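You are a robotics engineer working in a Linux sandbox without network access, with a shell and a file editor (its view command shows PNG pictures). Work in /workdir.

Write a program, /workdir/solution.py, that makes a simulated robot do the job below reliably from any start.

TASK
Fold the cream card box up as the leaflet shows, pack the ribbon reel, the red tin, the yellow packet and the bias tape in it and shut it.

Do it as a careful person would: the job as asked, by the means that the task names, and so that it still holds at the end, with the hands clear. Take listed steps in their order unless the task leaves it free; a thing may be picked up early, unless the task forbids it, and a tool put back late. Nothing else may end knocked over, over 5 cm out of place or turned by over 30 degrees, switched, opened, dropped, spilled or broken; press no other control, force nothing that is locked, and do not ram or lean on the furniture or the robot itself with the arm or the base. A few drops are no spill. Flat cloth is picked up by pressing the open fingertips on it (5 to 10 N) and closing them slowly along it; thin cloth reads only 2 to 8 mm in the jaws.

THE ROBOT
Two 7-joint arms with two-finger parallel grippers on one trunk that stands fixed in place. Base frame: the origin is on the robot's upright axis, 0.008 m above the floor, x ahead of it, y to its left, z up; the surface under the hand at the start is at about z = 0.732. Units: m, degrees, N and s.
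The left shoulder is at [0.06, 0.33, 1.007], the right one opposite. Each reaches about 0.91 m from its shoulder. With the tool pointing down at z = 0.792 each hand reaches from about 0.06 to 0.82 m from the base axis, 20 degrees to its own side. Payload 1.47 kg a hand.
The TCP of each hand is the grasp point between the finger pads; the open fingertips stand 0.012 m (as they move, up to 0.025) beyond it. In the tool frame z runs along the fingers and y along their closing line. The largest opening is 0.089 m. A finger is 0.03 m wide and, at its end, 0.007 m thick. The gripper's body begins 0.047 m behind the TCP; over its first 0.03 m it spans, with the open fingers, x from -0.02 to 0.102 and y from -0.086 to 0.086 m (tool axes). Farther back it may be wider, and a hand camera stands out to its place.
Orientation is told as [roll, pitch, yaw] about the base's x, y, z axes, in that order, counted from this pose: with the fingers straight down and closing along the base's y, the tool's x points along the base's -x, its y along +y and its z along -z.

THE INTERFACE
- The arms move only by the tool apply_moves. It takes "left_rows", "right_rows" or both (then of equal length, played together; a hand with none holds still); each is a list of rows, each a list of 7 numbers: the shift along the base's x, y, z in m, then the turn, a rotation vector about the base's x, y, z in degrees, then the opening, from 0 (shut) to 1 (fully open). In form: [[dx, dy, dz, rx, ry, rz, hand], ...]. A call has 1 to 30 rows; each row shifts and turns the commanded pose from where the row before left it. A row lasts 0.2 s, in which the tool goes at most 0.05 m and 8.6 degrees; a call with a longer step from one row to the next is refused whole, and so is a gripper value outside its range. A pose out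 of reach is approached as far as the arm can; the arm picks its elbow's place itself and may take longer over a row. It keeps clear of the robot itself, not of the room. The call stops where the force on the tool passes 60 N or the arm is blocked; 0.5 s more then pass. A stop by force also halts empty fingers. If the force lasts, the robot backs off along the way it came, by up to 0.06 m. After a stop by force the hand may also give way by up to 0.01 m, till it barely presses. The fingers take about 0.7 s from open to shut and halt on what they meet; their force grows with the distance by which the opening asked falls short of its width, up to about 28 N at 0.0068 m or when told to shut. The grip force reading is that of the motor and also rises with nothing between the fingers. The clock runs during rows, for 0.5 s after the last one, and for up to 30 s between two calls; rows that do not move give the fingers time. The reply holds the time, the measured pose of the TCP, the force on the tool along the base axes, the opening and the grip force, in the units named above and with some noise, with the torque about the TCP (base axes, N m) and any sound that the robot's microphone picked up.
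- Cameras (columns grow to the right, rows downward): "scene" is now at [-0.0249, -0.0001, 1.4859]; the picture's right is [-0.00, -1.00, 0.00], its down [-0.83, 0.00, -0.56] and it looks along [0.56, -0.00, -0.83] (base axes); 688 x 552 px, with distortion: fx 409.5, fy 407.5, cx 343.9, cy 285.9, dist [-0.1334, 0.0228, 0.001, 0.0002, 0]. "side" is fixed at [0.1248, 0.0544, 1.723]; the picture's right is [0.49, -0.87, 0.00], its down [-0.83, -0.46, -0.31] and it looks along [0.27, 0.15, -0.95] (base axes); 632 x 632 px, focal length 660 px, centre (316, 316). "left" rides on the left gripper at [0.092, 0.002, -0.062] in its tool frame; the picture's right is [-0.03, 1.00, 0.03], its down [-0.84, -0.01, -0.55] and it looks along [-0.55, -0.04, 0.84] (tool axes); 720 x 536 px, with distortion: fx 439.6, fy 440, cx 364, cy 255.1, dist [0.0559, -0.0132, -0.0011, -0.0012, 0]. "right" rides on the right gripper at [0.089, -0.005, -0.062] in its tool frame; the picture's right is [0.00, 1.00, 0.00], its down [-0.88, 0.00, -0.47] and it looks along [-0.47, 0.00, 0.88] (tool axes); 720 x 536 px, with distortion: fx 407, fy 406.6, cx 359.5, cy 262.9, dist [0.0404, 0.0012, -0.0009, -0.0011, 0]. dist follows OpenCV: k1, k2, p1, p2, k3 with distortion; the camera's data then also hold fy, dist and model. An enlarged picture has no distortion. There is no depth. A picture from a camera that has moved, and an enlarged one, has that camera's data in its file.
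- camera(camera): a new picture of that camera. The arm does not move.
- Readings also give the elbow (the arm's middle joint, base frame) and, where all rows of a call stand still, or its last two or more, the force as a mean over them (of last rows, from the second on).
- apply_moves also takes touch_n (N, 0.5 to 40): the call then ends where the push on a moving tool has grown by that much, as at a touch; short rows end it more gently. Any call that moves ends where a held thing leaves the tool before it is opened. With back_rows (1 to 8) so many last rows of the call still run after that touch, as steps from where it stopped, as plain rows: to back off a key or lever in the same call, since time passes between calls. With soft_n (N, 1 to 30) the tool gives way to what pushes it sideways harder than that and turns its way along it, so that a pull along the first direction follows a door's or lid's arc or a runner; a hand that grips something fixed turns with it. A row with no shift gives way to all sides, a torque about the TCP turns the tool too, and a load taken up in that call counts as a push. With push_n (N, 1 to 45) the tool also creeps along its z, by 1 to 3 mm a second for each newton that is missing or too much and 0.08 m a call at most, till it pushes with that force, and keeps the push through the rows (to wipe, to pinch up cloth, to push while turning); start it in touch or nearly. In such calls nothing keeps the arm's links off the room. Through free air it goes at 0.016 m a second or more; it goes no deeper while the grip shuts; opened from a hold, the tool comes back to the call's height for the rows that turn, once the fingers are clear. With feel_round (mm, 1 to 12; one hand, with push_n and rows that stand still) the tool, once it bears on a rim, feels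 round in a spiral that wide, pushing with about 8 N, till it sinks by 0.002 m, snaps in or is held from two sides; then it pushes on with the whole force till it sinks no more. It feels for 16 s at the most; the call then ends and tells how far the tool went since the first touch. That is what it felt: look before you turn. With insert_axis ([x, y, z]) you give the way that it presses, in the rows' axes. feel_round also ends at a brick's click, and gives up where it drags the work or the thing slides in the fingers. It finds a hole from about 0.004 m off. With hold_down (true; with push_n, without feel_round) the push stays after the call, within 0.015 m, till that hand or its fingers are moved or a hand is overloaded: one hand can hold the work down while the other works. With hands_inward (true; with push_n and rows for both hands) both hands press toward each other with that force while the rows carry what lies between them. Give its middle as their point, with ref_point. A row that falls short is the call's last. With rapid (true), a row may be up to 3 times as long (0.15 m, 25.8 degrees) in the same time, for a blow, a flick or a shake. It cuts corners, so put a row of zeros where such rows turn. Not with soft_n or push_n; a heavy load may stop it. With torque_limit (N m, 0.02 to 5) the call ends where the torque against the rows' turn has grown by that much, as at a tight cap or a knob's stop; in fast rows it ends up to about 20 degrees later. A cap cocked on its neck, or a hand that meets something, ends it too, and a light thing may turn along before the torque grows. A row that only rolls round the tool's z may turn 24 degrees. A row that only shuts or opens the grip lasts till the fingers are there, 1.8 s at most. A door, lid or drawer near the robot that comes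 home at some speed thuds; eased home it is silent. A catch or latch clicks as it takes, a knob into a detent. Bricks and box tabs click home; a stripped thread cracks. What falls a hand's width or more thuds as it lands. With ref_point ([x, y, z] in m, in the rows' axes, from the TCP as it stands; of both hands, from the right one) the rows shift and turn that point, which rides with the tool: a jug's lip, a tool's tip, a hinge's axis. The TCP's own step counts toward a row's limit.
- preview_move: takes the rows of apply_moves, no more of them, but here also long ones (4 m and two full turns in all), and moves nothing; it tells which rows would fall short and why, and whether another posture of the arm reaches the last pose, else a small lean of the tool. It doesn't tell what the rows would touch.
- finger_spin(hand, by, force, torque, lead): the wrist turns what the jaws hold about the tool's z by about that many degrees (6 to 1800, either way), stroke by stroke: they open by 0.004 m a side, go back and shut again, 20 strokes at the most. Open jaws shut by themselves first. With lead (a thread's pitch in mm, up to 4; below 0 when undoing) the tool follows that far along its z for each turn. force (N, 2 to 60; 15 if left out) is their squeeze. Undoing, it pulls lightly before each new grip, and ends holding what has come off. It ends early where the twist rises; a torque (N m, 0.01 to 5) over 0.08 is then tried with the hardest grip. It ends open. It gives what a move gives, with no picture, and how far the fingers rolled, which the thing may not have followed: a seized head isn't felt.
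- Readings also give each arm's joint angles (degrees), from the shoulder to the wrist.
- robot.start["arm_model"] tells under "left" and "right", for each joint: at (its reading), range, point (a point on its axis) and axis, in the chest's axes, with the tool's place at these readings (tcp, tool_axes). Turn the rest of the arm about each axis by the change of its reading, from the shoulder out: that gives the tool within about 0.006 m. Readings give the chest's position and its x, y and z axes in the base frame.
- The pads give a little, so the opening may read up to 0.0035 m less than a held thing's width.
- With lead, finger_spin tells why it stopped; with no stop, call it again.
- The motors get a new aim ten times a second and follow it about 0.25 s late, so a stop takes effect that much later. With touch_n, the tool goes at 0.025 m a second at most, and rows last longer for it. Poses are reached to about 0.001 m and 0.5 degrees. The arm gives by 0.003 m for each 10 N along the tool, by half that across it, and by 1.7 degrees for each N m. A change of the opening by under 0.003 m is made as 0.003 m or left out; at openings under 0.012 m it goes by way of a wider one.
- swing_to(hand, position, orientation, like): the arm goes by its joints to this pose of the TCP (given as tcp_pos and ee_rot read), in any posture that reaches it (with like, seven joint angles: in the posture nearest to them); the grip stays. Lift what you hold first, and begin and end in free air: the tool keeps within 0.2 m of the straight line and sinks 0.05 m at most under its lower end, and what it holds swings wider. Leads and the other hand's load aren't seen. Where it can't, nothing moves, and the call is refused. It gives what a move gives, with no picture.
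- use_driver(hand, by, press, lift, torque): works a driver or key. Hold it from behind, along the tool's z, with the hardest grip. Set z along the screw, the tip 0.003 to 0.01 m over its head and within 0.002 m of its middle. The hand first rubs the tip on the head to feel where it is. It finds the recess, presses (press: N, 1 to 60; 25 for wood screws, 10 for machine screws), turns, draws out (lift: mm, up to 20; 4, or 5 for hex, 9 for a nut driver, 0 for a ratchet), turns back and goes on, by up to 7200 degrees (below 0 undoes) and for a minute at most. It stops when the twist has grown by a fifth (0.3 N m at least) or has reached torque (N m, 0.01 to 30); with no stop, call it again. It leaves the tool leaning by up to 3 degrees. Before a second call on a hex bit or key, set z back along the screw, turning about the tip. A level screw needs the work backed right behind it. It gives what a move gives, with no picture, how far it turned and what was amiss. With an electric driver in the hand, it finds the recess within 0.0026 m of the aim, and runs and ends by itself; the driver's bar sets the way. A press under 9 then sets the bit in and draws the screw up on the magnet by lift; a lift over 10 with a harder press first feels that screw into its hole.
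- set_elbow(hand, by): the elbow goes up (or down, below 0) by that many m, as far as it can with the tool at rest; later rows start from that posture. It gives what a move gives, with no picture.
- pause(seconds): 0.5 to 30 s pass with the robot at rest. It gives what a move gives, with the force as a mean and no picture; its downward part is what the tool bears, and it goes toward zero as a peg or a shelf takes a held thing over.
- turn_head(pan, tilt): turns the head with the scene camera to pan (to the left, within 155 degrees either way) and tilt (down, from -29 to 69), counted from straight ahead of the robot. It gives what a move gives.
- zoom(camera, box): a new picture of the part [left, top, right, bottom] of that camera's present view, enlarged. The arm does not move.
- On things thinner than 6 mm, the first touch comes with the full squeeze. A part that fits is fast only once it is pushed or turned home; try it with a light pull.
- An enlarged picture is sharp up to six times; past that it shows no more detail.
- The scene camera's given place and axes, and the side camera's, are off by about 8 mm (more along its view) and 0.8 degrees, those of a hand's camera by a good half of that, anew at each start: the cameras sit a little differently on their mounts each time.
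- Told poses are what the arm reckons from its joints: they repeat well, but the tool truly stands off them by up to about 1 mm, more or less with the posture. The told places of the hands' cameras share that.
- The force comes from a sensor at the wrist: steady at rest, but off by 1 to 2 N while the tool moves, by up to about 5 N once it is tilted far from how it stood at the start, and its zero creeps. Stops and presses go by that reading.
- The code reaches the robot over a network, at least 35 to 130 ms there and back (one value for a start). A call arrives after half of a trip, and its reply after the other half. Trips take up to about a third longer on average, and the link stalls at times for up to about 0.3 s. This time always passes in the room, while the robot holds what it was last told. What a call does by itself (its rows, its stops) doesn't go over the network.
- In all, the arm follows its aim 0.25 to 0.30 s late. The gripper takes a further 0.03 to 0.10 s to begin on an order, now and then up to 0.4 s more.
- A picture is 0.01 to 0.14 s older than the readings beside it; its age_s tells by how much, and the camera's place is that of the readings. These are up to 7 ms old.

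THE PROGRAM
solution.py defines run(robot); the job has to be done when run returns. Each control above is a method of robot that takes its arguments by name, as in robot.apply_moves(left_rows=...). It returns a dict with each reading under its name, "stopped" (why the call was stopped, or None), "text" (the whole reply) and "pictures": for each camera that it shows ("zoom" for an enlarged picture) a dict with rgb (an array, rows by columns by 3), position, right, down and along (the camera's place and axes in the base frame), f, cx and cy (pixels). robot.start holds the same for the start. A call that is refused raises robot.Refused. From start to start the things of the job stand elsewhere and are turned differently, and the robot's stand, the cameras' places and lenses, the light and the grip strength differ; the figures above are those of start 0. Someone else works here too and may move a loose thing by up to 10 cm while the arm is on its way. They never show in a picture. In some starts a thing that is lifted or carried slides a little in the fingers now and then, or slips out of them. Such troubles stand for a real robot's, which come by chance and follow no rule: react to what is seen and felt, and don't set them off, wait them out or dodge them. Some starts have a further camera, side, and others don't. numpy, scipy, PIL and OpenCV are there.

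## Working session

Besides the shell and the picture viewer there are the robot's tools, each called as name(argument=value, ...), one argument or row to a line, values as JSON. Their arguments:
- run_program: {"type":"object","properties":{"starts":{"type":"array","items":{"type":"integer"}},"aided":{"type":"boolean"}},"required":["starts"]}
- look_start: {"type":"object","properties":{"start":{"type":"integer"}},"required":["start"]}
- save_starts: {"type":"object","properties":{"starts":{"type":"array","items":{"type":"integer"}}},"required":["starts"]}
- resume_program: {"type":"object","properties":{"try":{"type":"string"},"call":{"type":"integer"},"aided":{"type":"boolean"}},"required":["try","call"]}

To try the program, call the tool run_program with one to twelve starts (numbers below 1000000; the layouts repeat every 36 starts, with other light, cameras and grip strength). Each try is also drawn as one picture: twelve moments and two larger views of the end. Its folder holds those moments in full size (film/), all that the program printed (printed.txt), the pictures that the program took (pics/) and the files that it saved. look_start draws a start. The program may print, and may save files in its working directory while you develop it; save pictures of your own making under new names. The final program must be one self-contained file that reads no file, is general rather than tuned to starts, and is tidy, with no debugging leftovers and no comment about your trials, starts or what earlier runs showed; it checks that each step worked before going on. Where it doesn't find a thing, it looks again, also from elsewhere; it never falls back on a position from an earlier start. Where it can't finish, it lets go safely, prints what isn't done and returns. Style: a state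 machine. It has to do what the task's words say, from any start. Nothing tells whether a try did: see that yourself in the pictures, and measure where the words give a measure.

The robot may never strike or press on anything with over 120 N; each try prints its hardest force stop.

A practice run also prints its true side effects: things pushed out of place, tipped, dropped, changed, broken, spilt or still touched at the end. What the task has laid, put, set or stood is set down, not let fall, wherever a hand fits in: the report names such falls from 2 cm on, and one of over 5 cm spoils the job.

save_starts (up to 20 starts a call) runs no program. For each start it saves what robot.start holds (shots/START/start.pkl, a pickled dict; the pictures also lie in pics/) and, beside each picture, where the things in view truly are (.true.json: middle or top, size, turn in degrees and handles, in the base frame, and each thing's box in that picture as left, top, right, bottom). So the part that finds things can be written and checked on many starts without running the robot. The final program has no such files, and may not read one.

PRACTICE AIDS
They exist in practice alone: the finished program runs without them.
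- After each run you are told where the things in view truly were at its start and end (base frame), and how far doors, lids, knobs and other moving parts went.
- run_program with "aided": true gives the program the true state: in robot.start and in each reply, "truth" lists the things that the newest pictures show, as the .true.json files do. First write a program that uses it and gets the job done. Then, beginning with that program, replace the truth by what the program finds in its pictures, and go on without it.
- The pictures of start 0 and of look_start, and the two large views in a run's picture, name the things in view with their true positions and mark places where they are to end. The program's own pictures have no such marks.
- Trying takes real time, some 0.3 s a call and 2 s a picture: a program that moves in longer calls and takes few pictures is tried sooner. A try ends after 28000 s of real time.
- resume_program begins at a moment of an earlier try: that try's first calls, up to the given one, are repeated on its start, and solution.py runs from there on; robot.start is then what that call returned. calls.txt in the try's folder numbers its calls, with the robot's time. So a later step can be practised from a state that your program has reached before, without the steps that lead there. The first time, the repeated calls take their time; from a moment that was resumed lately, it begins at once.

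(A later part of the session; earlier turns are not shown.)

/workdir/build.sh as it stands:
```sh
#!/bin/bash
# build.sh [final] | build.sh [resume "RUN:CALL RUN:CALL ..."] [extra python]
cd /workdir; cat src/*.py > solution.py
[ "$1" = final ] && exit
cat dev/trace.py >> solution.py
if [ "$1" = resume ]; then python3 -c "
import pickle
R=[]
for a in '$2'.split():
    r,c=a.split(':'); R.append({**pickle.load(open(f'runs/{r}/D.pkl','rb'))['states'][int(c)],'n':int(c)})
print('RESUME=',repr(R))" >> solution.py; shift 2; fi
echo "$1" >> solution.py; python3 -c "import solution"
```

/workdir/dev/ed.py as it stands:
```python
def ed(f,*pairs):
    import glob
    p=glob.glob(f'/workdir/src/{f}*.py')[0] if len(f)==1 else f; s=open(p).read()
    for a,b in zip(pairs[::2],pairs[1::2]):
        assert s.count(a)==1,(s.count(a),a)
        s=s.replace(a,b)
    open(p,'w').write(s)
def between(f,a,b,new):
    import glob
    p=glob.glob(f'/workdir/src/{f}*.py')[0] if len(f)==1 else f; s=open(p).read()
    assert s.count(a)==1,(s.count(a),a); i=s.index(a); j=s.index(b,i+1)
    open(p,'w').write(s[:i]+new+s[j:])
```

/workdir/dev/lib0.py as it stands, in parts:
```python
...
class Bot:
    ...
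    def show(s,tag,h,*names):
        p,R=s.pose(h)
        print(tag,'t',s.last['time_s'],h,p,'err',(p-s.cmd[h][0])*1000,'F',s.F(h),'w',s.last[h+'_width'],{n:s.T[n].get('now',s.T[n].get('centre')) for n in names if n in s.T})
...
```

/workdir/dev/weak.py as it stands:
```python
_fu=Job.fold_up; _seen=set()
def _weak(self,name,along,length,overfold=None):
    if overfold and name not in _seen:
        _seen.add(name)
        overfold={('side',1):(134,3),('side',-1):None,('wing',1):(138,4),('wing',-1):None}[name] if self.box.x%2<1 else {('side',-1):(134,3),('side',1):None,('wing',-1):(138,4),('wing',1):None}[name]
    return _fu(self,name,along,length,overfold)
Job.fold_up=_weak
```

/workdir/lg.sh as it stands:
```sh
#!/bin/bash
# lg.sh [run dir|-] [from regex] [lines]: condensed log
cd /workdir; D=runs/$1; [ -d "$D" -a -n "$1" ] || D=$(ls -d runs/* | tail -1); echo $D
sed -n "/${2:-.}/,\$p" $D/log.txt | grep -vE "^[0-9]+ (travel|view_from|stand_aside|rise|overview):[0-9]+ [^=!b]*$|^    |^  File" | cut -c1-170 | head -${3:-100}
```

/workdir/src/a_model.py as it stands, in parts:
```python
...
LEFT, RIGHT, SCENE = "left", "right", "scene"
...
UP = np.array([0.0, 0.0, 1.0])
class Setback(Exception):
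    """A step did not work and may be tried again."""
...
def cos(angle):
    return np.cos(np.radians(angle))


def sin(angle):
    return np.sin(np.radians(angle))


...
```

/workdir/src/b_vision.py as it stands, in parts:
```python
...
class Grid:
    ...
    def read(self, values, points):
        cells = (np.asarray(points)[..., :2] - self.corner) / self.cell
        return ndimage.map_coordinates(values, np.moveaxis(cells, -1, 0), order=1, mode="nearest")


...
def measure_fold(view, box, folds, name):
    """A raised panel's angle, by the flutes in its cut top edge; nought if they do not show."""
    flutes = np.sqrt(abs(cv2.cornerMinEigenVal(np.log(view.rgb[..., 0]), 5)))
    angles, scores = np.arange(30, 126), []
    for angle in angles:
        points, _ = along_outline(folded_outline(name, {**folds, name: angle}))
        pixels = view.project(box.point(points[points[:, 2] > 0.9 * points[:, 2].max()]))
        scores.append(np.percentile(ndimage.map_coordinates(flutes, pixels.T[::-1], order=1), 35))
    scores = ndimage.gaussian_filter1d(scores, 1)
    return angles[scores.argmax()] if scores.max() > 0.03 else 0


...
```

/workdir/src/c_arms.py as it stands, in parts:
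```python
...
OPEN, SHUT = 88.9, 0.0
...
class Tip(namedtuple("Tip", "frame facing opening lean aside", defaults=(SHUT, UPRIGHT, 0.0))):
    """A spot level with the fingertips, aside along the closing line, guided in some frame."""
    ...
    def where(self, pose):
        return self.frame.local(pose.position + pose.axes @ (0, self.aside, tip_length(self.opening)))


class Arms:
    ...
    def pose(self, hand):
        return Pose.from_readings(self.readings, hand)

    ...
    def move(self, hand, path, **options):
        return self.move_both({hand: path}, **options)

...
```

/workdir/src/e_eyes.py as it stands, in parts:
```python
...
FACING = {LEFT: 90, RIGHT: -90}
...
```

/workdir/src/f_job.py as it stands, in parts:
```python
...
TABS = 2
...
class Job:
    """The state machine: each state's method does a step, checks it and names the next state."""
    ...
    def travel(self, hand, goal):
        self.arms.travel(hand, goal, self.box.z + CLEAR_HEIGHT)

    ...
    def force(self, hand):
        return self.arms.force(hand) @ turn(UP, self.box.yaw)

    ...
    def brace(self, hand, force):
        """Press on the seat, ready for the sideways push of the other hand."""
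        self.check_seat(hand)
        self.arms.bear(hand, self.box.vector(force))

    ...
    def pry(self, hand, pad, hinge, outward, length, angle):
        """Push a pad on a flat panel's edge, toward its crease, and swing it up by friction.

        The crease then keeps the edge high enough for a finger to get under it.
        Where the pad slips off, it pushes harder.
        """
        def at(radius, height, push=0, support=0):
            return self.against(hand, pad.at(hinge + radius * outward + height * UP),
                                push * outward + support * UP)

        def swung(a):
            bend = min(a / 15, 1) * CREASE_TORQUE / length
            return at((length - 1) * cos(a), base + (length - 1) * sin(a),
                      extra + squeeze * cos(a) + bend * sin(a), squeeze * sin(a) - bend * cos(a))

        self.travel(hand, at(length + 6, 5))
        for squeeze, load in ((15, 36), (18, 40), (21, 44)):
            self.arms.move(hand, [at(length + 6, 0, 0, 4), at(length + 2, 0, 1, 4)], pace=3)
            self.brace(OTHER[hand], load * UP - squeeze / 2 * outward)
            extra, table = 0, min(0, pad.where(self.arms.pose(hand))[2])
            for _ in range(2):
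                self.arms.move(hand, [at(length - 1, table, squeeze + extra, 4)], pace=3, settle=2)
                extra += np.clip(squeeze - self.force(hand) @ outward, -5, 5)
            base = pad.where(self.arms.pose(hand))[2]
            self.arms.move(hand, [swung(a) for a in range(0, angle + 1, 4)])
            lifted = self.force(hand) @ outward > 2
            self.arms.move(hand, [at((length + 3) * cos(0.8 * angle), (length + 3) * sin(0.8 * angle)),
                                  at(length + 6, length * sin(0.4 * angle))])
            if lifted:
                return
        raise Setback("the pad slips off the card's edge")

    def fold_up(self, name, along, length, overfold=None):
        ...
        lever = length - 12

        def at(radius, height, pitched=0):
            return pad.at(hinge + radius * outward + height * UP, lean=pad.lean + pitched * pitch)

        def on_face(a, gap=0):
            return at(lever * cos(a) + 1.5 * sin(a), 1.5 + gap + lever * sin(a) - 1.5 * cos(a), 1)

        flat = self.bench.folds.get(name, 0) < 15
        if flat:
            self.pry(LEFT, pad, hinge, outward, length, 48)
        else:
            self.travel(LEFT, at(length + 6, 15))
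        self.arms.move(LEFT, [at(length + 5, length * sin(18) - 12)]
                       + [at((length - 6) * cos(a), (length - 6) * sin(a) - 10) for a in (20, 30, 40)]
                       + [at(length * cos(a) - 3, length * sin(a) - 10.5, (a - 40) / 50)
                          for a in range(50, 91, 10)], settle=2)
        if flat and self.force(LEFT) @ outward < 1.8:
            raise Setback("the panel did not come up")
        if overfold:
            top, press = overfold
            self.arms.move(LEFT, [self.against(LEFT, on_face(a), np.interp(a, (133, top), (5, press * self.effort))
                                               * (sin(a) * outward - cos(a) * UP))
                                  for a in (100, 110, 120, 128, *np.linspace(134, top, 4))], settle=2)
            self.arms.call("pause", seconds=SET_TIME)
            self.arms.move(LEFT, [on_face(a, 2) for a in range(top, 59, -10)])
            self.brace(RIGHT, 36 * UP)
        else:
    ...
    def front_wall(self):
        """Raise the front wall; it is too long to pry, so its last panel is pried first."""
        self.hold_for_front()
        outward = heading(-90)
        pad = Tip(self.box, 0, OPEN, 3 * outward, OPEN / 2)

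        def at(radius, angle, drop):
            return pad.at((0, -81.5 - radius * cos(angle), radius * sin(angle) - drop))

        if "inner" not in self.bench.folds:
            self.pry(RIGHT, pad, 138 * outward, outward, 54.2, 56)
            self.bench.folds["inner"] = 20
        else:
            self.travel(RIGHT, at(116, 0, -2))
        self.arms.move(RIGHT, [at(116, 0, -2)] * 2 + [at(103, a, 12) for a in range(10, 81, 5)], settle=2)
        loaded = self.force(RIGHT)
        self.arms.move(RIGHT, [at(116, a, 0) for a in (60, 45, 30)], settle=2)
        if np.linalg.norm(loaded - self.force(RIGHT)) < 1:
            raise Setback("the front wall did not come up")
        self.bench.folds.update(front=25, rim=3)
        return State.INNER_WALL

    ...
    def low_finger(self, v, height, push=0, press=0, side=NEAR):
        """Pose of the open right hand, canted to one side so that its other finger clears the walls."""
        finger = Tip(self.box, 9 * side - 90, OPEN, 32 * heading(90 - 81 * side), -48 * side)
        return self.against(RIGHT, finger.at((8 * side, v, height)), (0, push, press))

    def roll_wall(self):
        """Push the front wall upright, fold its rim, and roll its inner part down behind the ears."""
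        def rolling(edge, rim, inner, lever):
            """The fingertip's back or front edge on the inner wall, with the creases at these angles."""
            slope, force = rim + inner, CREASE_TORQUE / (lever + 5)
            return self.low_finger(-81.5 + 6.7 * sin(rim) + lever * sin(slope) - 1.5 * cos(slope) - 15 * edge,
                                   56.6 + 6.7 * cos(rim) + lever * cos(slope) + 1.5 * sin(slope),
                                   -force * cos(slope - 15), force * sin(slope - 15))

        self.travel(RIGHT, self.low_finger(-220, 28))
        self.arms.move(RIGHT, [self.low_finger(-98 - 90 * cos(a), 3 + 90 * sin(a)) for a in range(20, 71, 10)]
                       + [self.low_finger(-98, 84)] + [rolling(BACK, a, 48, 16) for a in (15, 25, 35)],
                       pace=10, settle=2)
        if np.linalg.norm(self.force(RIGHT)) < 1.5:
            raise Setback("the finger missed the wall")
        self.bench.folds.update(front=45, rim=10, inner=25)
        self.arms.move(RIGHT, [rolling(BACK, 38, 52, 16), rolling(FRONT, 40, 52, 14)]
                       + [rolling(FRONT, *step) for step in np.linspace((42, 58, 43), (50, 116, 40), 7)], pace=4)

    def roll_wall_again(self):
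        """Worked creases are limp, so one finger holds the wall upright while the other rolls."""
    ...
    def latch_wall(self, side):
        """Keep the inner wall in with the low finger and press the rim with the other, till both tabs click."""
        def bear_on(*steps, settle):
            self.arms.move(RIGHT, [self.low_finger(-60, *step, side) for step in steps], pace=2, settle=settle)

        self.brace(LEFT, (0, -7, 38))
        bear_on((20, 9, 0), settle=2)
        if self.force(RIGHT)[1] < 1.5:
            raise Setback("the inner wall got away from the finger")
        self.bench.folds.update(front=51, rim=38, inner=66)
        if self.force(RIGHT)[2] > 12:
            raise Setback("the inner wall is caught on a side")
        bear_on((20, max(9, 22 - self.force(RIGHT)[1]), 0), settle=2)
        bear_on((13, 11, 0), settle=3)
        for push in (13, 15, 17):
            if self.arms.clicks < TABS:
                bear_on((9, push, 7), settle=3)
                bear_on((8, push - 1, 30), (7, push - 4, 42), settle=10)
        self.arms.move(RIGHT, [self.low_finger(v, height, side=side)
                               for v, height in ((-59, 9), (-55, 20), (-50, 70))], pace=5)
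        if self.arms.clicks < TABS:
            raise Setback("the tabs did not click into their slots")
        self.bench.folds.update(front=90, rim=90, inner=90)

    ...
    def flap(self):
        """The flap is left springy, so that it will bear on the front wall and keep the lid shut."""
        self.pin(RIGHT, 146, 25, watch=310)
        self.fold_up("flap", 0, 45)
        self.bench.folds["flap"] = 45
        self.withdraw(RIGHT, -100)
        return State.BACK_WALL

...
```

```bash
cd /workdir && grep -n "def force" -B1 -A6 src/c_arms.py; for r in 181_start1165 113_start230 108_start217; do grep -E " (front_wall|roll_wall|bear_on):" -B1 runs/$r/log.txt | head -9 | cut -c1-110; echo; done; python3 - <<'E'
import glob,re,numpy as np
F=lambda l:np.array([float(x) for x in re.search(r'F\(([^)]*)\)',l).group(1).split(',')])
U=[];R=[];B=[]
for f in sorted(glob.glob('runs/*/log.txt')):
    if int(f[5:8])<100: continue
    L=open(f).read().split('\n'); st='';fr=fb=True
    for i,l in enumerate(L):
        if l.startswith('=='): st=l.split()[1]
        if ' fold_up:' in l and ' pry:' in L[i-1] and 'F(' in l:
            v=F(l)-F(L[i-1]); U.append((round(float(abs(v[1] if st=='flap' else v[0])),1),st))
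        if ' roll_wall:' in l and fr: fr=False; R.append((round(float(np.linalg.norm(F(l))),1),f[5:-8]))
        if ' bear_on:' in l and fb: fb=False; B.append((float(F(l)[1]),f[5:-8]))
print(sorted(U)[:8]); print(sorted(R)[:6],len(R)); print(sorted(B)[:6])
E
```

```text
98-
99:    def force(self, hand):
100-        return np.array(self.readings[hand + "_force"])
101-
102-    def grip(self, hand):
103-        return self.readings[hand + "_grasp_force"]
104-
105-    def compliance(self, hand):
240 pry:1218  r(0.3,-153.9,23.4) w88.7 F(0.0,0.1,0.7) T=1 I=18 box(0.4,-3.9,0.1,0.0)
241 front_wall:1342  r(0.3,-55.0,92.7) w88.7 F(0.1,-1.7,1.1) F=65 T=10 I=34
242 front_wall:1344  r(0.6,-137.4,60.9) w88.7 F(0.1,-0.4,0.5) F=29 T=2 I=19
--
244 travel:704  r(32.7,-226.4,53.8) w88.7 F(0.3,1.1,-0.8)
245 roll_wall:1376  r(28.4,-82.2,87.1) w89.3 F(-2.5,-1.9,3.8) EFr=93 F=91 T=24 I=44
246 roll_wall:1382  r(30.7,-44.4,51.3) w89.3 F(0.9,6.1,1.6) EFr=91 EFl=89 F=83 T=61 I=71 box(-0.7,-6.8,0.1,0.0
247 roll_wall:1382  r(31.3,-56.1,46.6) w89.3 F(1.7,4.2,0.8) F=87 T=59 I=92 box(-0.7,-7.8,0.1,0.0)
248 bear:619  l(-2.4,36.2,7.5) w0.0 F(0.1,-5.3,36.9) T=61

164 pry:1127  r(0.5,-153.3,23.2) w88.8 F(0.2,0.4,0.1) T=3 I=20 box(1.1,-0.5,0.0,0.0)
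165 front_wall:1250  r(0.3,-55.5,92.7) w88.8 F(-0.3,-1.1,0.6) F=61 T=10 I=36 box(1.0,-1.5,0.0,0.0)
166 front_wall:1252  r(0.4,-137.6,61.0) w88.8 F(0.3,0.2,-0.1) F=27 T=2 I=20
--
168 travel:678  r(33.4,-226.2,61.6) w88.8 F(0.2,-0.0,0.1) !!right hand out of reach, approached as far as the 
169 roll_wall:1284  r(29.4,-81.5,88.3) w88.8 F(-2.8,-2.8,5.2) F=90 T=18 I=46
170 roll_wall:1290  r(31.2,-42.1,52.4) w89.2 F(-0.2,7.8,3.7) EFr=89 F=83 T=28 I=105
171 roll_wall:1290  r(31.5,-44.7,50.6) w89.2 F(1.7,17.1,2.9) F=85 T=20 I=117
--

174 pry:1123  r(1.5,-153.2,23.5) w88.4 F(-0.0,-0.1,-0.1) T=1 I=22
175 front_wall:1246  r(0.9,-54.8,92.6) w88.7 F(-0.2,-1.7,1.0) F=60 T=10 I=40
176 front_wall:1248  r(0.7,-136.8,60.6) w88.4 F(0.1,-0.2,-0.3) F=26 T=1 I=22
--
178 travel:678  r(32.7,-225.4,53.3) w88.4 F(0.0,0.0,0.2)
179 roll_wall:1280  r(30.8,-81.0,88.9) w88.7 F(-2.9,-2.2,4.8) F=90 T=14 I=49
180 roll_wall:1286  r(32.2,-42.2,52.7) w88.7 F(-1.4,7.9,4.8) Sl=90 EFr=89 EFl=89 F=82 T=20 I=110
181 roll_wall:1286  r(31.5,-46.9,50.9) w88.0 F(-1.7,13.3,6.6) T=16 I=114
--

[(2.6, 'sides'), (2.7, 'sides'), (2.8, 'flap'), (2.8, 'flap'), (2.8, 'sides'), (2.8, 'sides'), (2.8, 'sides'), (2.9, 'flap')]
[(4.8, '156_start1106'), (4.8, '180_start1165'), (4.9, '181_start1165'), (5.6, '108_start220'), (5.8, '108_start215'), (5.9, '102_start200')] 59
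[(4.2, '102_start209'), (4.5, '181_start1165'), (4.8, '113_start229'), (4.9, '167_start1131'), (5.7, '180_start1165'), (5.9, '164_start1114')]
```

```bash
cd /workdir && python3 - <<'E'
exec(open('/workdir/dev/ed.py').read())
ed('f','''        The crease then keeps the edge high enough for a finger to get under it.
        Where the pad slips off, it pushes harder.
''','''        The crease then keeps the edge high enough for a finger to get under it.
        Where the pad slips off, it pushes harder.  A panel that yields to the push is up already.
''')
ed('f','''            base = pad.where(self.arms.pose(hand))[2]
            self.arms.move(hand, [swung(a) for a in range(0, angle + 1, 4)])
            lifted = self.force(hand) @ outward > 2
''','''            lifted = self.force(hand) @ outward < 7
            if not lifted:
                base = pad.where(self.arms.pose(hand))[2]
                self.arms.move(hand, [swung(a) for a in range(0, angle + 1, 4)])
                lifted = self.force(hand) @ outward > 2
''')
ed('f','''        flat = self.bench.folds.get(name, 0) < 15
''','''        flat = name not in self.bench.folds
''')
ed('f','''            self.travel(LEFT, at(length + 6, 15))
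        self.arms.move(LEFT, [at(length + 5,''','''            self.travel(LEFT, at(length + 6, 15))
        unloaded = self.force(LEFT)
        self.arms.move(LEFT, [at(length + 5,''')
ed('f','''        if flat and self.force(LEFT) @ outward < 1.8:
            raise Setback("the panel did not come up")
''','''        if flat and (self.force(LEFT) - unloaded) @ outward < 1.3:
            raise Setback("the panel did not come up")
        self.bench.folds.setdefault(name, SPRUNG)
''')
ed('f','''        self.bench.folds["flap"] = 45
''','')
ed('f','''        if "inner" not in self.bench.folds:
            self.pry(RIGHT, pad, 138 * outward, outward, 54.2, 56)
            self.bench.folds["inner"] = 20
        else:
            self.travel(RIGHT, at(116, 0, -2))
''','''        self.pry(RIGHT, pad, 138 * outward, outward, 54.2, 56)
        self.bench.folds["inner"] = 20
''')
ed('f','''        if np.linalg.norm(loaded - self.force(RIGHT)) < 1:''','''        if (loaded - self.force(RIGHT)) @ (cos(30) * outward + sin(30) * UP) < 0.7:''')
ed('b','''by the flutes in its cut top edge; nought if they do not show."""''','''by the flutes in its cut top edge; where none show, it has sprung back."""''')
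ed('b','''if scores.max() > 0.03 else 0''','''if scores.max() > 0.03 else SPRUNG''')
E
sed -n 84,100p src/a_model.py
```

```text
    def toward(self, other, share):
        return Frame(*(np.array(self) + share * (np.array(other) - self)))


# ---------------------------------------------------------------- the blank

CARD = 3.0
FAR, NEAR = 1, -1
BACK, FRONT = 1, -1

Panel = namedtuple("Panel", "parent hinge outward outline")


def cut_blank():
    """The panels of the flat blank, each hinged to its parent."""
    def across(parent, hinge, *half):
        outline = list(half) + [(-u, v) for u, v in reversed(half)]
```

```bash
cd /workdir && python3 - <<'E'
exec(open('/workdir/dev/ed.py').read())
ed('a','''CARD = 3.0
''','''CARD = 3.0
SPRUNG = 45  # the angle to which a crease springs back from square
''')
E
cat > dev/lie.py <<'E'
import linecache
_force=Job.force; _lied=set()
LIES={'- unloaded) @':(0,0,0),'loaded = self.force(RIGHT)':(0,1,-1),'norm(self.force(RIGHT)) < 1.5':(0,0,0),'[1] < 1.5':(0,0,0),'[2] > 10:':(0,0,20)}
def _lie(self,hand):
    f=sys._getframe(1); line=linecache.getline(f.f_code.co_filename,f.f_lineno)
    for k,v in LIES.items():
        key=k,str(f.f_locals.get('name'))
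        if k in line and key not in _lied:
            _lied.add(key); print('  # LIE',key); return np.array(v,float)+(f.f_locals.get('unloaded',0))
    return _force(self,hand)
Job.force=_lie
E
cat > dev/miss.py <<'E'
_pry=Job.pry; _missed=set()
def _nopry(self,hand,pad,hinge,outward,length,angle):
    key=tuple(np.round(hinge))
    if key in _missed or hinge[0]<-1: return _pry(self,hand,pad,hinge,outward,length,angle)
    _missed.add(key); print('  # MISS',key); self.travel(hand,pad.at(hinge+(length+6)*outward+15*UP))
Job.pry=_nopry
_fe=Job.fold_ear
def _noear(self,hand,su,sv):
    if (su,sv) in _missed: return _fe(self,hand,su,sv)
    _missed.add((su,sv)); print('  # MISS ear',su,sv)
    if su*sv>0: return
    tip = Tip(self.box, FACING[hand])
    at=lambda inward, beyond, opening, height=22: tip.at((su * (86.5 - inward), sv * (78.2 + beyond), height), opening=opening)
    self.travel(hand, at(-52, 55, SHUT, 9))
    self.arms.move(hand, [at(44 * sin(a) - 14, 44 * cos(a) + 16, SHUT, 9 + 8 * sin(a)) for a in range(0, 79, 13)], pace=10, settle=2)
Job.fold_ear=_noear
E
./build.sh "$(cat dev/lie.py)"
```

```text
(no output)
```

run_program(
  starts=[1164,1156],
  aided=true,
)

```text
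start 1164: the program ran to its end; ended at 516 s after 264 calls; force stops 1, the hardest at 60 N; side effects: none; picture: runs/182_start1164/film.png
truly, at the start (base frame, m): cream card box middle [0.416, 0.115, 0.733], turned -1.0 degrees; ribbon reel middle [0.551, -0.164, 0.741], turned -68.0 degrees; cream card box inside top [0.416, 0.117, 0.734], turned -1.0 degrees; red tin middle [0.431, -0.237, 0.74], turned -45.0 degrees; yellow packet middle [0.578, -0.232, 0.74], turned -11.0 degrees; bias tape middle [0.377, -0.128, 0.74], turned 127.0 degrees; cream card box right side middle [0.529, 0.113, 0.733], turned to -0.0 degrees (shut 90.0, open 0.0); cream card box front wall middle [0.414, 0.007, 0.733], turned to -0.0 degrees (shut 90.0, open 0.0); cream card box right front ear middle [0.527, 0.006, 0.733], turned to -0.0 degrees (shut 90.0, open 0.0); cream card box wall top middle [0.413, -0.023, 0.733], turned to -0.0 degrees (shut 90.0, open 0.0); leaflet middle [0.707, 0.089, 0.864], turned -92.0 degrees; cream card box inner wall middle [0.413, -0.052, 0.733], turned to -0.0 degrees (shut 90.0, open 0.0); cream card box back wall middle [0.418, 0.224, 0.733], turned to -0.0 degrees (shut 90.0, open 0.0); cream card box left side middle [0.303, 0.118, 0.733], turned to -0.0 degrees (shut 90.0, open 0.0); cream card box right back ear middle [0.531, 0.221, 0.733], turned to 0.0 degrees (shut 90.0, open 0.0); cream card box left front ear middle [0.301, 0.01, 0.733], turned to -0.0 degrees (shut 90.0, open 0.0)
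truly, at the end (base frame, m): cream card box middle [0.419, 0.09, 0.733], turned -1.0 degrees; ribbon reel middle [0.551, -0.164, 0.741], turned -68.0 degrees; cream card box inside top [0.419, 0.092, 0.734], turned -1.0 degrees; red tin middle [0.431, -0.237, 0.74], turned -45.0 degrees; yellow packet middle [0.578, -0.232, 0.74], turned -11.0 degrees; bias tape middle [0.364, -0.17, 0.74], turned 118.0 degrees; cream card box inner wall middle [0.418, -0.007, 0.797], turned to 72.0 degrees (shut 90.0, open 0.0); cream card box wall top middle [0.418, -0.026, 0.777], turned to 17.1 degrees (shut 90.0, open 0.0); cream card box right front ear middle [0.475, 0.011, 0.759], turned to 89.3 degrees (shut 90.0, open 0.0); cream card box left back ear middle [0.363, 0.168, 0.758], turned to 90.6 degrees (shut 90.0, open 0.0); cream card box right back ear middle [0.477, 0.167, 0.759], turned to 91.0 degrees (shut 90.0, open 0.0); cream card box front wall middle [0.418, -0.008, 0.754], turned to 51.6 degrees (shut 90.0, open 0.0); cream card box left front ear middle [0.362, 0.012, 0.758], turned to 89.3 degrees (shut 90.0, open 0.0); cream card box left side middle [0.333, 0.091, 0.759], turned to 91.3 degrees (shut 90.0, open 0.0); cream card box right side middle [0.505, 0.089, 0.759], turned to 91.1 degrees (shut 90.0, open 0.0); cream card box back wall middle [0.42, 0.198, 0.733], turned to 0.0 degrees (shut 90.0, open 0.0)
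truly, parts that move: cream card box right side turns from 90 (shut) to 0 (open) degrees: -0 at the start, -0 to 154 on the way, 91.1 at the end; cream card box front wall turns from 90 (shut) to 0 (open) degrees: -0 at the start, -0 to 90.7 on the way, 51.6 at the end; cream card box right front ear turns from 90 (shut) to 0 (open) degrees: -0 at the start, -55.8 to 172 on the way, 89.3 at the end; cream card box wall top turns from 90 (shut) to 0 (open) degrees: -0 at the start, -0 to 37.3 on the way, 17.1 at the end; cream card box inner wall turns from 90 (shut) to 0 (open) degrees: -0 at the start, -0 to 130.6 on the way, 72 at the end; cream card box back wall turns from 90 (shut) to 0 (open) degrees: -0 at the start, -0 to -0 on the way, 0 at the end; cream card box left side turns from 90 (shut) to 0 (open) degrees: -0 at the start, -0 to 153.4 on the way, 91.3 at the end; cream card box right back ear turns from 90 (shut) to 0 (open) degrees: 0 at the start, -55.7 to 172 on the way, 91 at the end

start 1156: the program ran to its end; ended at 660 s after 314 calls; force stops 1, the hardest at 64 N; side effects: none; picture: runs/182_start1156/film.png
truly, at the start (base frame, m): cream card box middle [0.502, -0.019, 0.733], turned 2.0 degrees; ribbon reel middle [0.605, -0.275, 0.741], turned -10.0 degrees; cream card box inside top [0.502, -0.017, 0.734], turned 2.0 degrees; red tin middle [0.314, -0.262, 0.741], turned 177.0 degrees; yellow packet middle [0.453, -0.263, 0.739], turned -9.0 degrees; bias tape middle [0.384, -0.227, 0.74], turned -83.0 degrees; cream card box back wall middle [0.499, 0.089, 0.733], turned to -0.0 degrees (shut 90.0, open 0.0); cream card box left side middle [0.389, -0.022, 0.733], turned to -0.0 degrees (shut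 90.0, open 0.0); cream card box left back ear middle [0.386, 0.085, 0.733], turned to 0.0 degrees (shut 90.0, open 0.0); cream card box front wall middle [0.505, -0.127, 0.733], turned to -0.0 degrees (shut 90.0, open 0.0); cream card box right side middle [0.615, -0.016, 0.733], turned to -0.0 degrees (shut 90.0, open 0.0); cream card box right back ear middle [0.612, 0.092, 0.733], turned to 0.0 degrees (shut 90.0, open 0.0); cream card box left front ear middle [0.392, -0.13, 0.733], turned to -0.0 degrees (shut 90.0, open 0.0); cream card box lid middle [0.496, 0.192, 0.733], turned to 0.0 degrees (shut 90.0, open 0.0); cream card box wall top middle [0.506, -0.157, 0.733], turned to -0.0 degrees (shut 90.0, open 0.0); cream card box left lid wing middle [0.393, 0.193, 0.733], turned to 0.0 degrees (shut 90.0, open 0.0)
truly, at the end (base frame, m): cream card box middle [0.483, -0.041, 0.733], turned 4.0 degrees; ribbon reel middle [0.605, -0.275, 0.741], turned -10.0 degrees; cream card box inside top [0.482, -0.04, 0.734], turned 4.0 degrees; red tin middle [0.314, -0.262, 0.741], turned 177.0 degrees; yellow packet middle [0.444, -0.301, 0.739], turned -86.0 degrees; bias tape middle [0.4, -0.385, 0.74], turned -99.0 degrees; cream card box inner wall middle [0.49, -0.136, 0.796], turned to 75.0 degrees (shut 90.0, open 0.0); cream card box wall top middle [0.491, -0.157, 0.778], turned to 17.9 degrees (shut 90.0, open 0.0); cream card box right front ear middle [0.545, -0.115, 0.758], turned to 89.7 degrees (shut 90.0, open 0.0); cream card box left back ear middle [0.419, 0.032, 0.759], turned to 91.1 degrees (shut 90.0, open 0.0); cream card box front wall middle [0.49, -0.139, 0.754], turned to 51.8 degrees (shut 90.0, open 0.0); cream card box right back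 ear middle [0.533, 0.041, 0.758], turned to 90.2 degrees (shut 90.0, open 0.0); cream card box left front ear middle [0.431, -0.124, 0.759], turned to 89.5 degrees (shut 90.0, open 0.0); cream card box right side middle [0.568, -0.035, 0.759], turned to 91.7 degrees (shut 90.0, open 0.0); cream card box left side middle [0.396, -0.048, 0.759], turned to 89.2 degrees (shut 90.0, open 0.0); cream card box back wall middle [0.474, 0.067, 0.733], turned to 0.3 degrees (shut 90.0, open 0.0)
truly, parts that move: cream card box back wall turns from 90 (shut) to 0 (open) degrees: -0 at the start, -0 to 0.3 on the way, 0.3 at the end; cream card box left side turns from 90 (shut) to 0 (open) degrees: -0 at the start, -0 to 150.2 on the way, 89.2 at the end; cream card box left back ear turns from 90 (shut) to 0 (open) degrees: 0 at the start, -42 to 172 on the way, 91.1 at the end; cream card box front wall turns from 90 (shut) to 0 (open) degrees: -0 at the start, -0 to 90.9 on the way, 51.8 at the end; cream card box right side turns from 90 (shut) to 0 (open) degrees: -0 at the start, -0 to 157.1 on the way, 91.7 at the end; cream card box right back ear turns from 90 (shut) to 0 (open) degrees: 0 at the start, -65.9 to 170.5 on the way, 90.2 at the end; cream card box left front ear turns from 90 (shut) to 0 (open) degrees: -0 at the start, -42.1 to 172 on the way, 89.5 at the end; cream card box lid turns from 90 (shut) to 0 (open) degrees: 0 at the start, -0.4 to 0 on the way, -0.4 at the end
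```

```bash
cd /workdir && cat > lg4.sh <<'E'
#!/bin/bash
for d in /workdir/runs/$1_*; do echo $d | tail -c 5; grep -E "Setback|LIE|MISS|Not done|box is f|END|Error|!!st" $d/log.txt | sed -E 's/Setback in [^:]*://; s/  # (LIE|MISS).*/*/' | cut -c1-100 | tr '\n' ';' | cut -c1-1100; echo; done
E
chmod +x lg4.sh; ./lg4.sh 182; ./build.sh "$(cat dev/miss.py dev/weak.py)"
```

```text
1156
*; the panel did not come up.;*; the panel did not come up.;191 fold_ear:1282  r(87.0,-47.9,22.8) w11.1 F(-1.5,-0.4,0.6) Sr=85 EFr=172 box(0.7,-1.1,-0.3,0.0) !!;203 fold_ear:1282  r(-85.0,-47.9,21.8) w10.7 F(0.7,-0.3,0.1) Sl=87 EFl=172 box(-0.1,-0.7,-0.4,0.0) !;*; the front wall did not come up.;*; the finger missed the wall.;*; the inner wall got away from the finger.;273 let_go:1139  r(31.2,-68.5,98.4) w88.8 F(0.9,-1.7,1.7) F=52 T=16 I=75 box(-2.3,-18.3,-1.2,0.0) !!; the move was stopped: stopped in row 5 (left hand): the force on the tool passed its limit at 64 N ; the finger missed the wall.; the finger missed the wall.;Not done: rolling the inner wall into its slots; bringing the lid within reach; folding up the lid's;END Sr=92 Sl=89 EFr=90 EFl=90 EBr=90 EBl=91 F=52 T=18 I=75 B=0 L=-0 Wr=0 Wl=0 Fl=-0;

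1164
*; the panel did not come up.;*; the panel did not come up.;*; the front wall did not come up.;*; the finger missed the wall.;*; the inner wall got away from the finger.;234 let_go:1139  r(33.3,-63.0,53.9) w88.4 F(0.7,2.3,1.7) F=83 T=23 I=108 box(-0.3,-27.4,0.5,0.0) !!s; the move was stopped: stopped in row 2 (left hand): the force on the tool passed its limit at 60 N ; the box is not where it was.; the finger missed the wall.;Not done: rolling the inner wall into its slots; bringing the lid within reach; folding up the lid's;END Sr=91 Sl=91 EFr=89 EFl=89 EBr=91 EBl=91 F=52 T=17 I=72 B=0 L=-0 Wr=0 Wl=0 Fl=0;
```

```bash
cd /workdir; grep -lE "got away|missed the wall|caught on a side" runs/*/log.txt runs/*/printed.txt | while read f; do echo "$f: $(grep -E "Setback|Not done|box is f" $f | sed -E 's/Setback in [^:]*://' | cut -c1-40 | tr '\n' ';' | cut -c1-230)"; done; sed -i 's/!!st/!!sto/' lg4.sh; grep "^191 " runs/182_start1156/log.txt; ./lg.sh 182_start1164 "== inner_wall" 75 | grep -v "bear:\|hold:\|head_view\|unload" | cut -c1-135
```

```text
runs/182_start1156/log.txt:  the panel did not come up.; the panel did not come up.; the front wall did not come up.; the finger missed the wall.; the inner wall got away from the finger; the move was stopped: stopped in row 5 ; the finger missed the wall.; 
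runs/182_start1164/log.txt:  the panel did not come up.; the panel did not come up.; the front wall did not come up.; the finger missed the wall.; the inner wall got away from the finger; the move was stopped: stopped in row 2 ; the box is not where it was.;
191 fold_ear:1282  r(87.0,-47.9,22.8) w11.1 F(-1.5,-0.4,0.6) Sr=85 EFr=172 box(0.7,-1.1,-0.3,0.0) !!stopped in row 6 (right hand): the held thing left the tool; the commanded pose is now the measured one
runs/182_start1164
== inner_wall call 207 t 402.9
210 roll_wall:1378  r(30.9,-82.6,88.4) w88.8 F(-3.1,-3.4,4.5) F=91 T=16 I=46 box(0.6,-3.0,-0.4,0.0)
  # LIE ('norm(self.force(RIGHT)) < 1.5', 'None')
Setback in rolling the inner wall into its slots: the finger missed the wall.
211 let_go:1139  r(32.4,-101.7,249.2) w88.4 F(-0.0,0.3,-0.1) F=46 T=3
213 let_go:1139  l(0.3,66.2,235.9) w0.0 F(-0.6,-1.2,-0.4) I=22
  # sight_box 417.6,116.7,731.2,-0.7 n288 share 0.81 doubt 1.1 err(1.4,-0.7,0.7)
== inner_wall call 217 t 425.5
  # sight_box 418.3,116.5,731.2,-0.5 n178 share 0.70 doubt 1.1 err(0.7,-0.5,0.5)
  # sight_box 418.5,116.4,731.2,-0.5 n173 share 0.68 doubt 1.2 err(0.5,-0.4,0.5)
227 travel:701  r(32.0,-225.7,119.2) w88.4 F(0.2,0.2,0.1) box(0.5,-0.4,0.5,0.0)
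229 roll_wall:1378  r(30.5,-82.2,88.6) w89.2 F(-2.8,-3.0,4.1) F=91 T=17 I=46
230 roll_wall:1384  r(30.8,-42.5,51.4) w88.8 F(0.9,7.2,3.2) EFr=89 EFl=89 F=84 T=26 I=107
231 roll_wall:1384  r(29.3,-46.4,50.0) w88.4 F(0.5,14.5,4.9) T=20 I=116 box(0.5,-1.4,-0.5,0.0)
233 bear_on:1410  r(31.2,-61.8,45.4) w89.2 F(1.3,12.8,1.3) F=91 T=37 I=131
  # LIE ('[1] < 1.5', 'None')
Setback in rolling the inner wall into its slots: the inner wall got away from the finger.
234 let_go:1139  r(33.3,-63.0,53.9) w88.4 F(0.7,2.3,1.7) F=83 T=23 I=108 box(-0.3,-27.4,0.5,0.0) !!stopped in row 2 (left hand): the fo
235 take_stop:674 pause l(-2.2,42.2,7.9) w0.0 F(-0.3,-2.1,2.7) r(33.0,-63.5,53.6) w88.8 F(0.2,2.8,1.6) box(-0.3,-28.4,0.5,0.0)
Setback in rolling the inner wall into its slots: the move was stopped: stopped in row 2 (left hand): the force on the tool passed its 
236 let_go:1139  r(32.7,-83.9,248.6) w88.4 F(-0.0,0.3,-0.2) box(-1.3,-28.4,-0.5,0.0)
238 let_go:1139  l(-0.3,65.9,236.4) w0.0 F(-0.3,-1.2,-0.5) F=52 T=17 I=72
  # sight_box 417.2,91.2,731.2,-0.8 n274 share 0.78 doubt 1.0 err(0.8,-1.2,-0.2)
== inner_wall call 242 t 475.4
243 travel:701  r(-0.9,-130.3,178.1) w88.4 F(-0.5,0.1,0.0) box(0.8,-1.2,-0.2,0.0)
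  # sight_box 418.1,91.6,731.2,-0.5 n143 share 0.57 doubt 3.1 err(-0.1,-1.6,-0.5)
Setback in rolling the inner wall into its slots: the box is not where it was.
245 let_go:1139  l(-142.3,396.2,264.2) w0.0 F(-0.1,-0.8,-0.1)
246 let_go:1139  r(-0.7,-150.1,247.7) w88.4 F(-0.1,-0.2,-0.1)
  # sight_box 417.2,91.4,731.2,-0.8 n274 share 0.79 doubt 1.0 err(0.8,-1.4,-0.2)
== inner_wall call 250 t 485.6
  # sight_box 419.0,90.8,731.2,-0.5 n142 share 0.56 doubt 2.9 err(-1.0,-0.8,-0.5)
253 travel:701  l(0.4,44.1,107.0) w0.0 F(-0.7,-1.3,-0.2) box(-1.0,-0.8,-0.5,0.0)
  # sight_box 419.0,91.6,731.2,-0.3 n137 share 0.55 doubt 2.5 err(-1.0,-1.6,-0.7)
261 roll_wall:1378  r(31.5,-81.5,87.9) w88.4 F(0.4,0.4,0.8) F=61 T=20 I=92
Setback in rolling the inner wall into its slots: the finger missed the wall.
Not done: rolling the inner wall into its slots; bringing the lid within reach; folding up the lid's wings; folding up the lid's flap; 
262 let_go:1139  r(31.0,-100.6,250.1) w88.4 F(-0.2,0.5,0.0) F=52 I=72
264 let_go:1139  l(-0.1,64.5,236.6) w0.0 F(-0.6,-1.3,-0.4) T=17
END Sr=91 Sl=91 EFr=89 EFl=89 EBr=91 EBl=91 F=52 T=17 I=72 B=0 L=-0 Wr=0 Wl=0 Fl=0
```

```bash
cd /workdir && python3 - <<'E'
exec(open('/workdir/dev/ed.py').read())
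ed('f','''np.linspace((42, 58, 43), (50, 116, 40), 7)], pace=4)
''','''np.linspace((42, 58, 43), (50, 116, 40), 7)], pace=4)
        self.bench.folds.update(front=51, rim=17, inner=70)
''')
ed('f','''        self.brace(LEFT, (0, -7, 38))
        bear_on((20, 9, 0), settle=2)
        if self.force(RIGHT)[1] < 1.5:
            raise Setback("the inner wall got away from the finger")
        self.bench.folds.update(front=51, rim=38, inner=66)
        if self.force(RIGHT)[2] > 12:
            raise Setback("the inner wall is caught on a side")
        bear_on((20, max(9, 22 - self.force(RIGHT)[1]), 0), settle=2)
        bear_on((13, 11, 0), settle=3)
        for push in (13, 15, 17):
            if self.arms.clicks < TABS:
                bear_on((9, push, 7), settle=3)
                bear_on((8, push - 1, 30), (7, push - 4, 42), settle=10)
        self.arms.move(RIGHT, [self.low_finger(v, height, side=side)
                               for v, height in ((-59, 9), (-55, 20), (-50, 70))], pace=5)
''','''        try:
            self.brace(LEFT, (0, -7, 38))
            bear_on((20, 9, 0), settle=2)
            if self.force(RIGHT)[1] < 1.5:
                raise Setback("the inner wall got away from the finger")
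            if self.force(RIGHT)[2] > 12:
                raise Setback("the inner wall is caught on a side")
            self.bench.folds.update(rim=38, inner=66)
            bear_on((20, max(9, 22 - self.force(RIGHT)[1]), 0), settle=2)
            bear_on((13, 11, 0), settle=3)
            for push in (13, 15, 17):
                if self.arms.clicks < TABS:
                    bear_on((9, push, 7), settle=3)
                    bear_on((8, push - 1, 30), (7, push - 4, 42), settle=10)
            self.arms.move(RIGHT, [self.low_finger(-59, 9, side=side)], pace=5)
        finally:
            self.arms.move(RIGHT, [self.low_finger(-55, 20, side=side), self.low_finger(-50, 70, side=side)], pace=5)
''')
import glob,re,numpy as np
F=lambda l:np.array([float(x) for x in re.search(r'F\(([^)]*)\)',l).group(1).split(',')])
P=[];Z=[];T=[]
for f in sorted(glob.glob('runs/*/log.txt')):
    if int(f[5:8])<110: continue
    fb=True
    for l in open(f):
        if ' press_lid:' in l: P.append(float(F(l)[2]))
        if ' tip_lid:' in l: T.append(round(float(np.linalg.norm(F(l))),1))
        if ' bear_on:' in l and fb: fb=False; Z.append(float(F(l)[2]))
print('press',sorted(P)[-6:],len(P),'caught',sorted(Z)[-5:],'tip',sorted(T)[-6:])
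E
grep -h "# lid" runs/1[1-8]*/log.txt | awk '{print $3}' | sort -n | uniq -c | tr '\n' ';'
./build.sh "$(cat dev/miss.py dev/weak.py dev/lie.py)
LIES={'[1] < 1.5':(0,0,0)}"
```

```text
press [1.5, 1.5, 1.5, 1.7, 1.9, 2.4] 32 caught [1.4, 1.9, 2.2, 2.2, 2.5] tip [2.6, 2.7, 2.8, 2.9, 3.0, 3.4]
      1 27;     34 39;      3 42;
```

run_program(
  starts=[1164,1156,1162],
  aided=true,
)

```text
start 1164: the simulator could not run this start; take another

start 1156: the simulator could not run this start; take another

start 1162: the program ran to its end; ended at 719 s after 359 calls; force stops 0; side effects: notions box is still touched; picture: runs/183_start1162/film.png
truly, at the start (base frame, m): cream card box middle [0.545, 0.136, 0.747], turned 18.0 degrees; ribbon reel middle [0.525, -0.153, 0.756], turned -79.0 degrees; cream card box inside top [0.545, 0.137, 0.748], turned 18.0 degrees; red tin middle [0.72, -0.007, 0.754], turned 127.0 degrees; yellow packet middle [0.461, -0.083, 0.754], turned 128.0 degrees; bias tape middle [0.592, -0.175, 0.755], turned -145.0 degrees; cream card box left back ear middle [0.404, 0.202, 0.747], turned to 0.0 degrees (shut 90.0, open 0.0); cream card box left lid wing middle [0.381, 0.307, 0.747], turned to 0.0 degrees (shut 90.0, open 0.0); cream card box back wall middle [0.511, 0.238, 0.747], turned to -0.0 degrees (shut 90.0, open 0.0); cream card box left side middle [0.438, 0.1, 0.747], turned to -0.0 degrees (shut 90.0, open 0.0); cream card box lid middle [0.479, 0.336, 0.747], turned to 0.0 degrees (shut 90.0, open 0.0); cream card box right back ear middle [0.619, 0.273, 0.747], turned to 0.0 degrees (shut 90.0, open 0.0); cream card box lid flap middle [0.448, 0.429, 0.747], turned to 0.0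 degrees (shut 90.0, open 0.0); cream card box left front ear middle [0.472, -0.002, 0.747], turned to -0.0 degrees (shut 90.0, open 0.0); cream card box right lid wing middle [0.575, 0.372, 0.747], turned to 0.0 degrees (shut 90.0, open 0.0); cream card box inner wall middle [0.598, -0.023, 0.747], turned to -0.0 degrees (shut 90.0, open 0.0)
truly, at the end (base frame, m): cream card box middle [0.529, 0.118, 0.747], turned 2.0 degrees; ribbon reel middle [0.525, -0.153, 0.756], turned -79.0 degrees; cream card box inside top [0.529, 0.12, 0.748], turned 2.0 degrees; red tin middle [0.676, -0.12, 0.754], turned 127.0 degrees; yellow packet middle [0.445, -0.166, 0.754], turned 113.0 degrees; bias tape middle [0.592, -0.175, 0.755], turned -145.0 degrees; cream card box left back ear middle [0.47, 0.194, 0.773], turned to 91.6 degrees (shut 90.0, open 0.0); cream card box back wall middle [0.525, 0.226, 0.747], turned to 0.1 degrees (shut 90.0, open 0.0); cream card box right back ear middle [0.583, 0.197, 0.773], turned to 90.8 degrees (shut 90.0, open 0.0); cream card box left side middle [0.443, 0.115, 0.773], turned to 91.2 degrees (shut 90.0, open 0.0); cream card box right side middle [0.615, 0.121, 0.773], turned to 90.3 degrees (shut 90.0, open 0.0); cream card box wall top middle [0.531, 0.04, 0.8], turned to 87.2 degrees (shut 90.0, open 0.0); cream card box inner wall middle [0.531, 0.043, 0.774], turned to 92.0 degrees (shut 90.0, open 0.0); cream card box front wall middle [0.531, 0.036, 0.773], turned to 89.5 degrees (shut 90.0, open 0.0); cream card box left front ear middle [0.474, 0.038, 0.773], turned to 89.6 degrees (shut 90.0, open 0.0); cream card box right front ear middle [0.588, 0.041, 0.773], turned to 89.6 degrees (shut 90.0, open 0.0)
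truly, parts that move: cream card box left back ear turns from 90 (shut) to 0 (open) degrees: 0 at the start, -50.8 to 172 on the way, 91.6 at the end; cream card box left lid wing turns from 90 (shut) to 0 (open) degrees: 0 at the start, 0 to 0 on the way, 0 at the end; cream card box back wall turns from 90 (shut) to 0 (open) degrees: -0 at the start, -0 to 0.1 on the way, 0.1 at the end; cream card box left side turns from 90 (shut) to 0 (open) degrees: -0 at the start, -0 to 152.5 on the way, 91.2 at the end; cream card box lid turns from 90 (shut) to 0 (open) degrees: 0 at the start, -0.1 to 0 on the way, -0 at the end; cream card box right back ear turns from 90 (shut) to 0 (open) degrees: 0 at the start, -58.4 to 170.7 on the way, 90.8 at the end; cream card box lid flap turns from 90 (shut) to 0 (open) degrees: 0 at the start, 0 to 0 on the way, 0 at the end; cream card box left front ear turns from 90 (shut) to 0 (open) degrees: -0 at the start, -50.8 to 171.7 on the way, 89.6 at the end
```

```bash
cd /workdir && ./lg4.sh 183
```

```text
1156
*; the panel did not come up.; the side sprang back.;*; the ear sprang back.;*; the ear sprang back.;203 fold_ear:1282  l(-86.8,48.3,22.6) w11.5 F(0.4,-0.0,0.1) EBl=171 !!stopped in row 6 (left hand): ;*; the ear sprang back.;*; the ear sprang back.;*; the front wall did not come up.;*; the inner wall got away from the finger.;342 roll_wall_again:1403  r(2.2,-72.7,26.1) w20.4 F(-0.6,0.7,2.0) g1.6 EFr=90 EFl=90 F=89 T=39 I=120;355 latch_wall:1427  r(-34.2,-65.1,32.9) w87.1 F(-0.5,-0.1,0.4) box(1.5,-1.1,-0.6,0.0) !!stopped in ;*; the panel did not come up.; the wing sprang back.;*; the panel did not come up.;

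1162
*; the panel did not come up.; the side sprang back.;*; the ear sprang back.;*; the ear sprang back.;*; the ear sprang back.;*; the ear sprang back.;275 fold_ear:1282  r(-86.2,-49.7,22.4) w12.0 F(0.7,0.6,0.6) EFl=171 box(-1.4,-1.2,0.5,0.0) !!stopped;*; the front wall did not come up.;*; the inner wall got away from the finger.;342 roll_wall_again:1403  r(-0.2,-74.6,23.3) w16.0 F(0.5,6.8,5.0) EFr=90 EFl=90 F=90 T=54 I=117 box(; the right hand could not get there.; the right hand could not get there.; the right hand could not get there.; the right hand could not get there.;Not done: rolling the inner wall into its slots; bringing the lid within reach; folding up the lid's;END Sr=90 Sl=91 EFr=90 EFl=90 EBr=91 EBl=92 F=90 T=87 I=92 B=0 L=-0 Wr=0 Wl=0 Fl=0;

1164
*; the panel did not come up.; the side sprang back.;*; the ear sprang back.;*; the ear sprang back.;*; the ear sprang back.;*; the ear sprang back.;*; the front wall did not come up.;*; the inner wall got away from the finger.;308 roll_wall_again:1402  r(1.3,-52.9,56.0) w47.2 F(0.1,-0.9,-0.8) EFr=95 EFl=95 F=76 box(1.0,19.9,0; the move was stopped: stopped in row 26 (left hand): the force on the tool passed its limit at 60 N;329 roll_wall_again:1402  r(2.8,-49.2,56.7) w47.2 F(0.1,-0.7,0.2) EFr=94 EFl=94 F=79 box(0.7,20.3,0.; the move was stopped: stopped in row 26 (left hand): the force on the tool passed its limit at 60 N;350 roll_wall_again:1402  r(3.3,-54.1,56.1) w46.8 F(0.1,-0.2,0.2) Sr=89 Sl=90 EFr=95 EFl=94 F=69 box; the move was stopped: stopped in row 26 (left hand): the force on the tool passed its limit at 60 N;*; the panel did not come up.; the wing sprang back.;*; the panel did not come up.; the yellow packet is not in the fingers.;
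```

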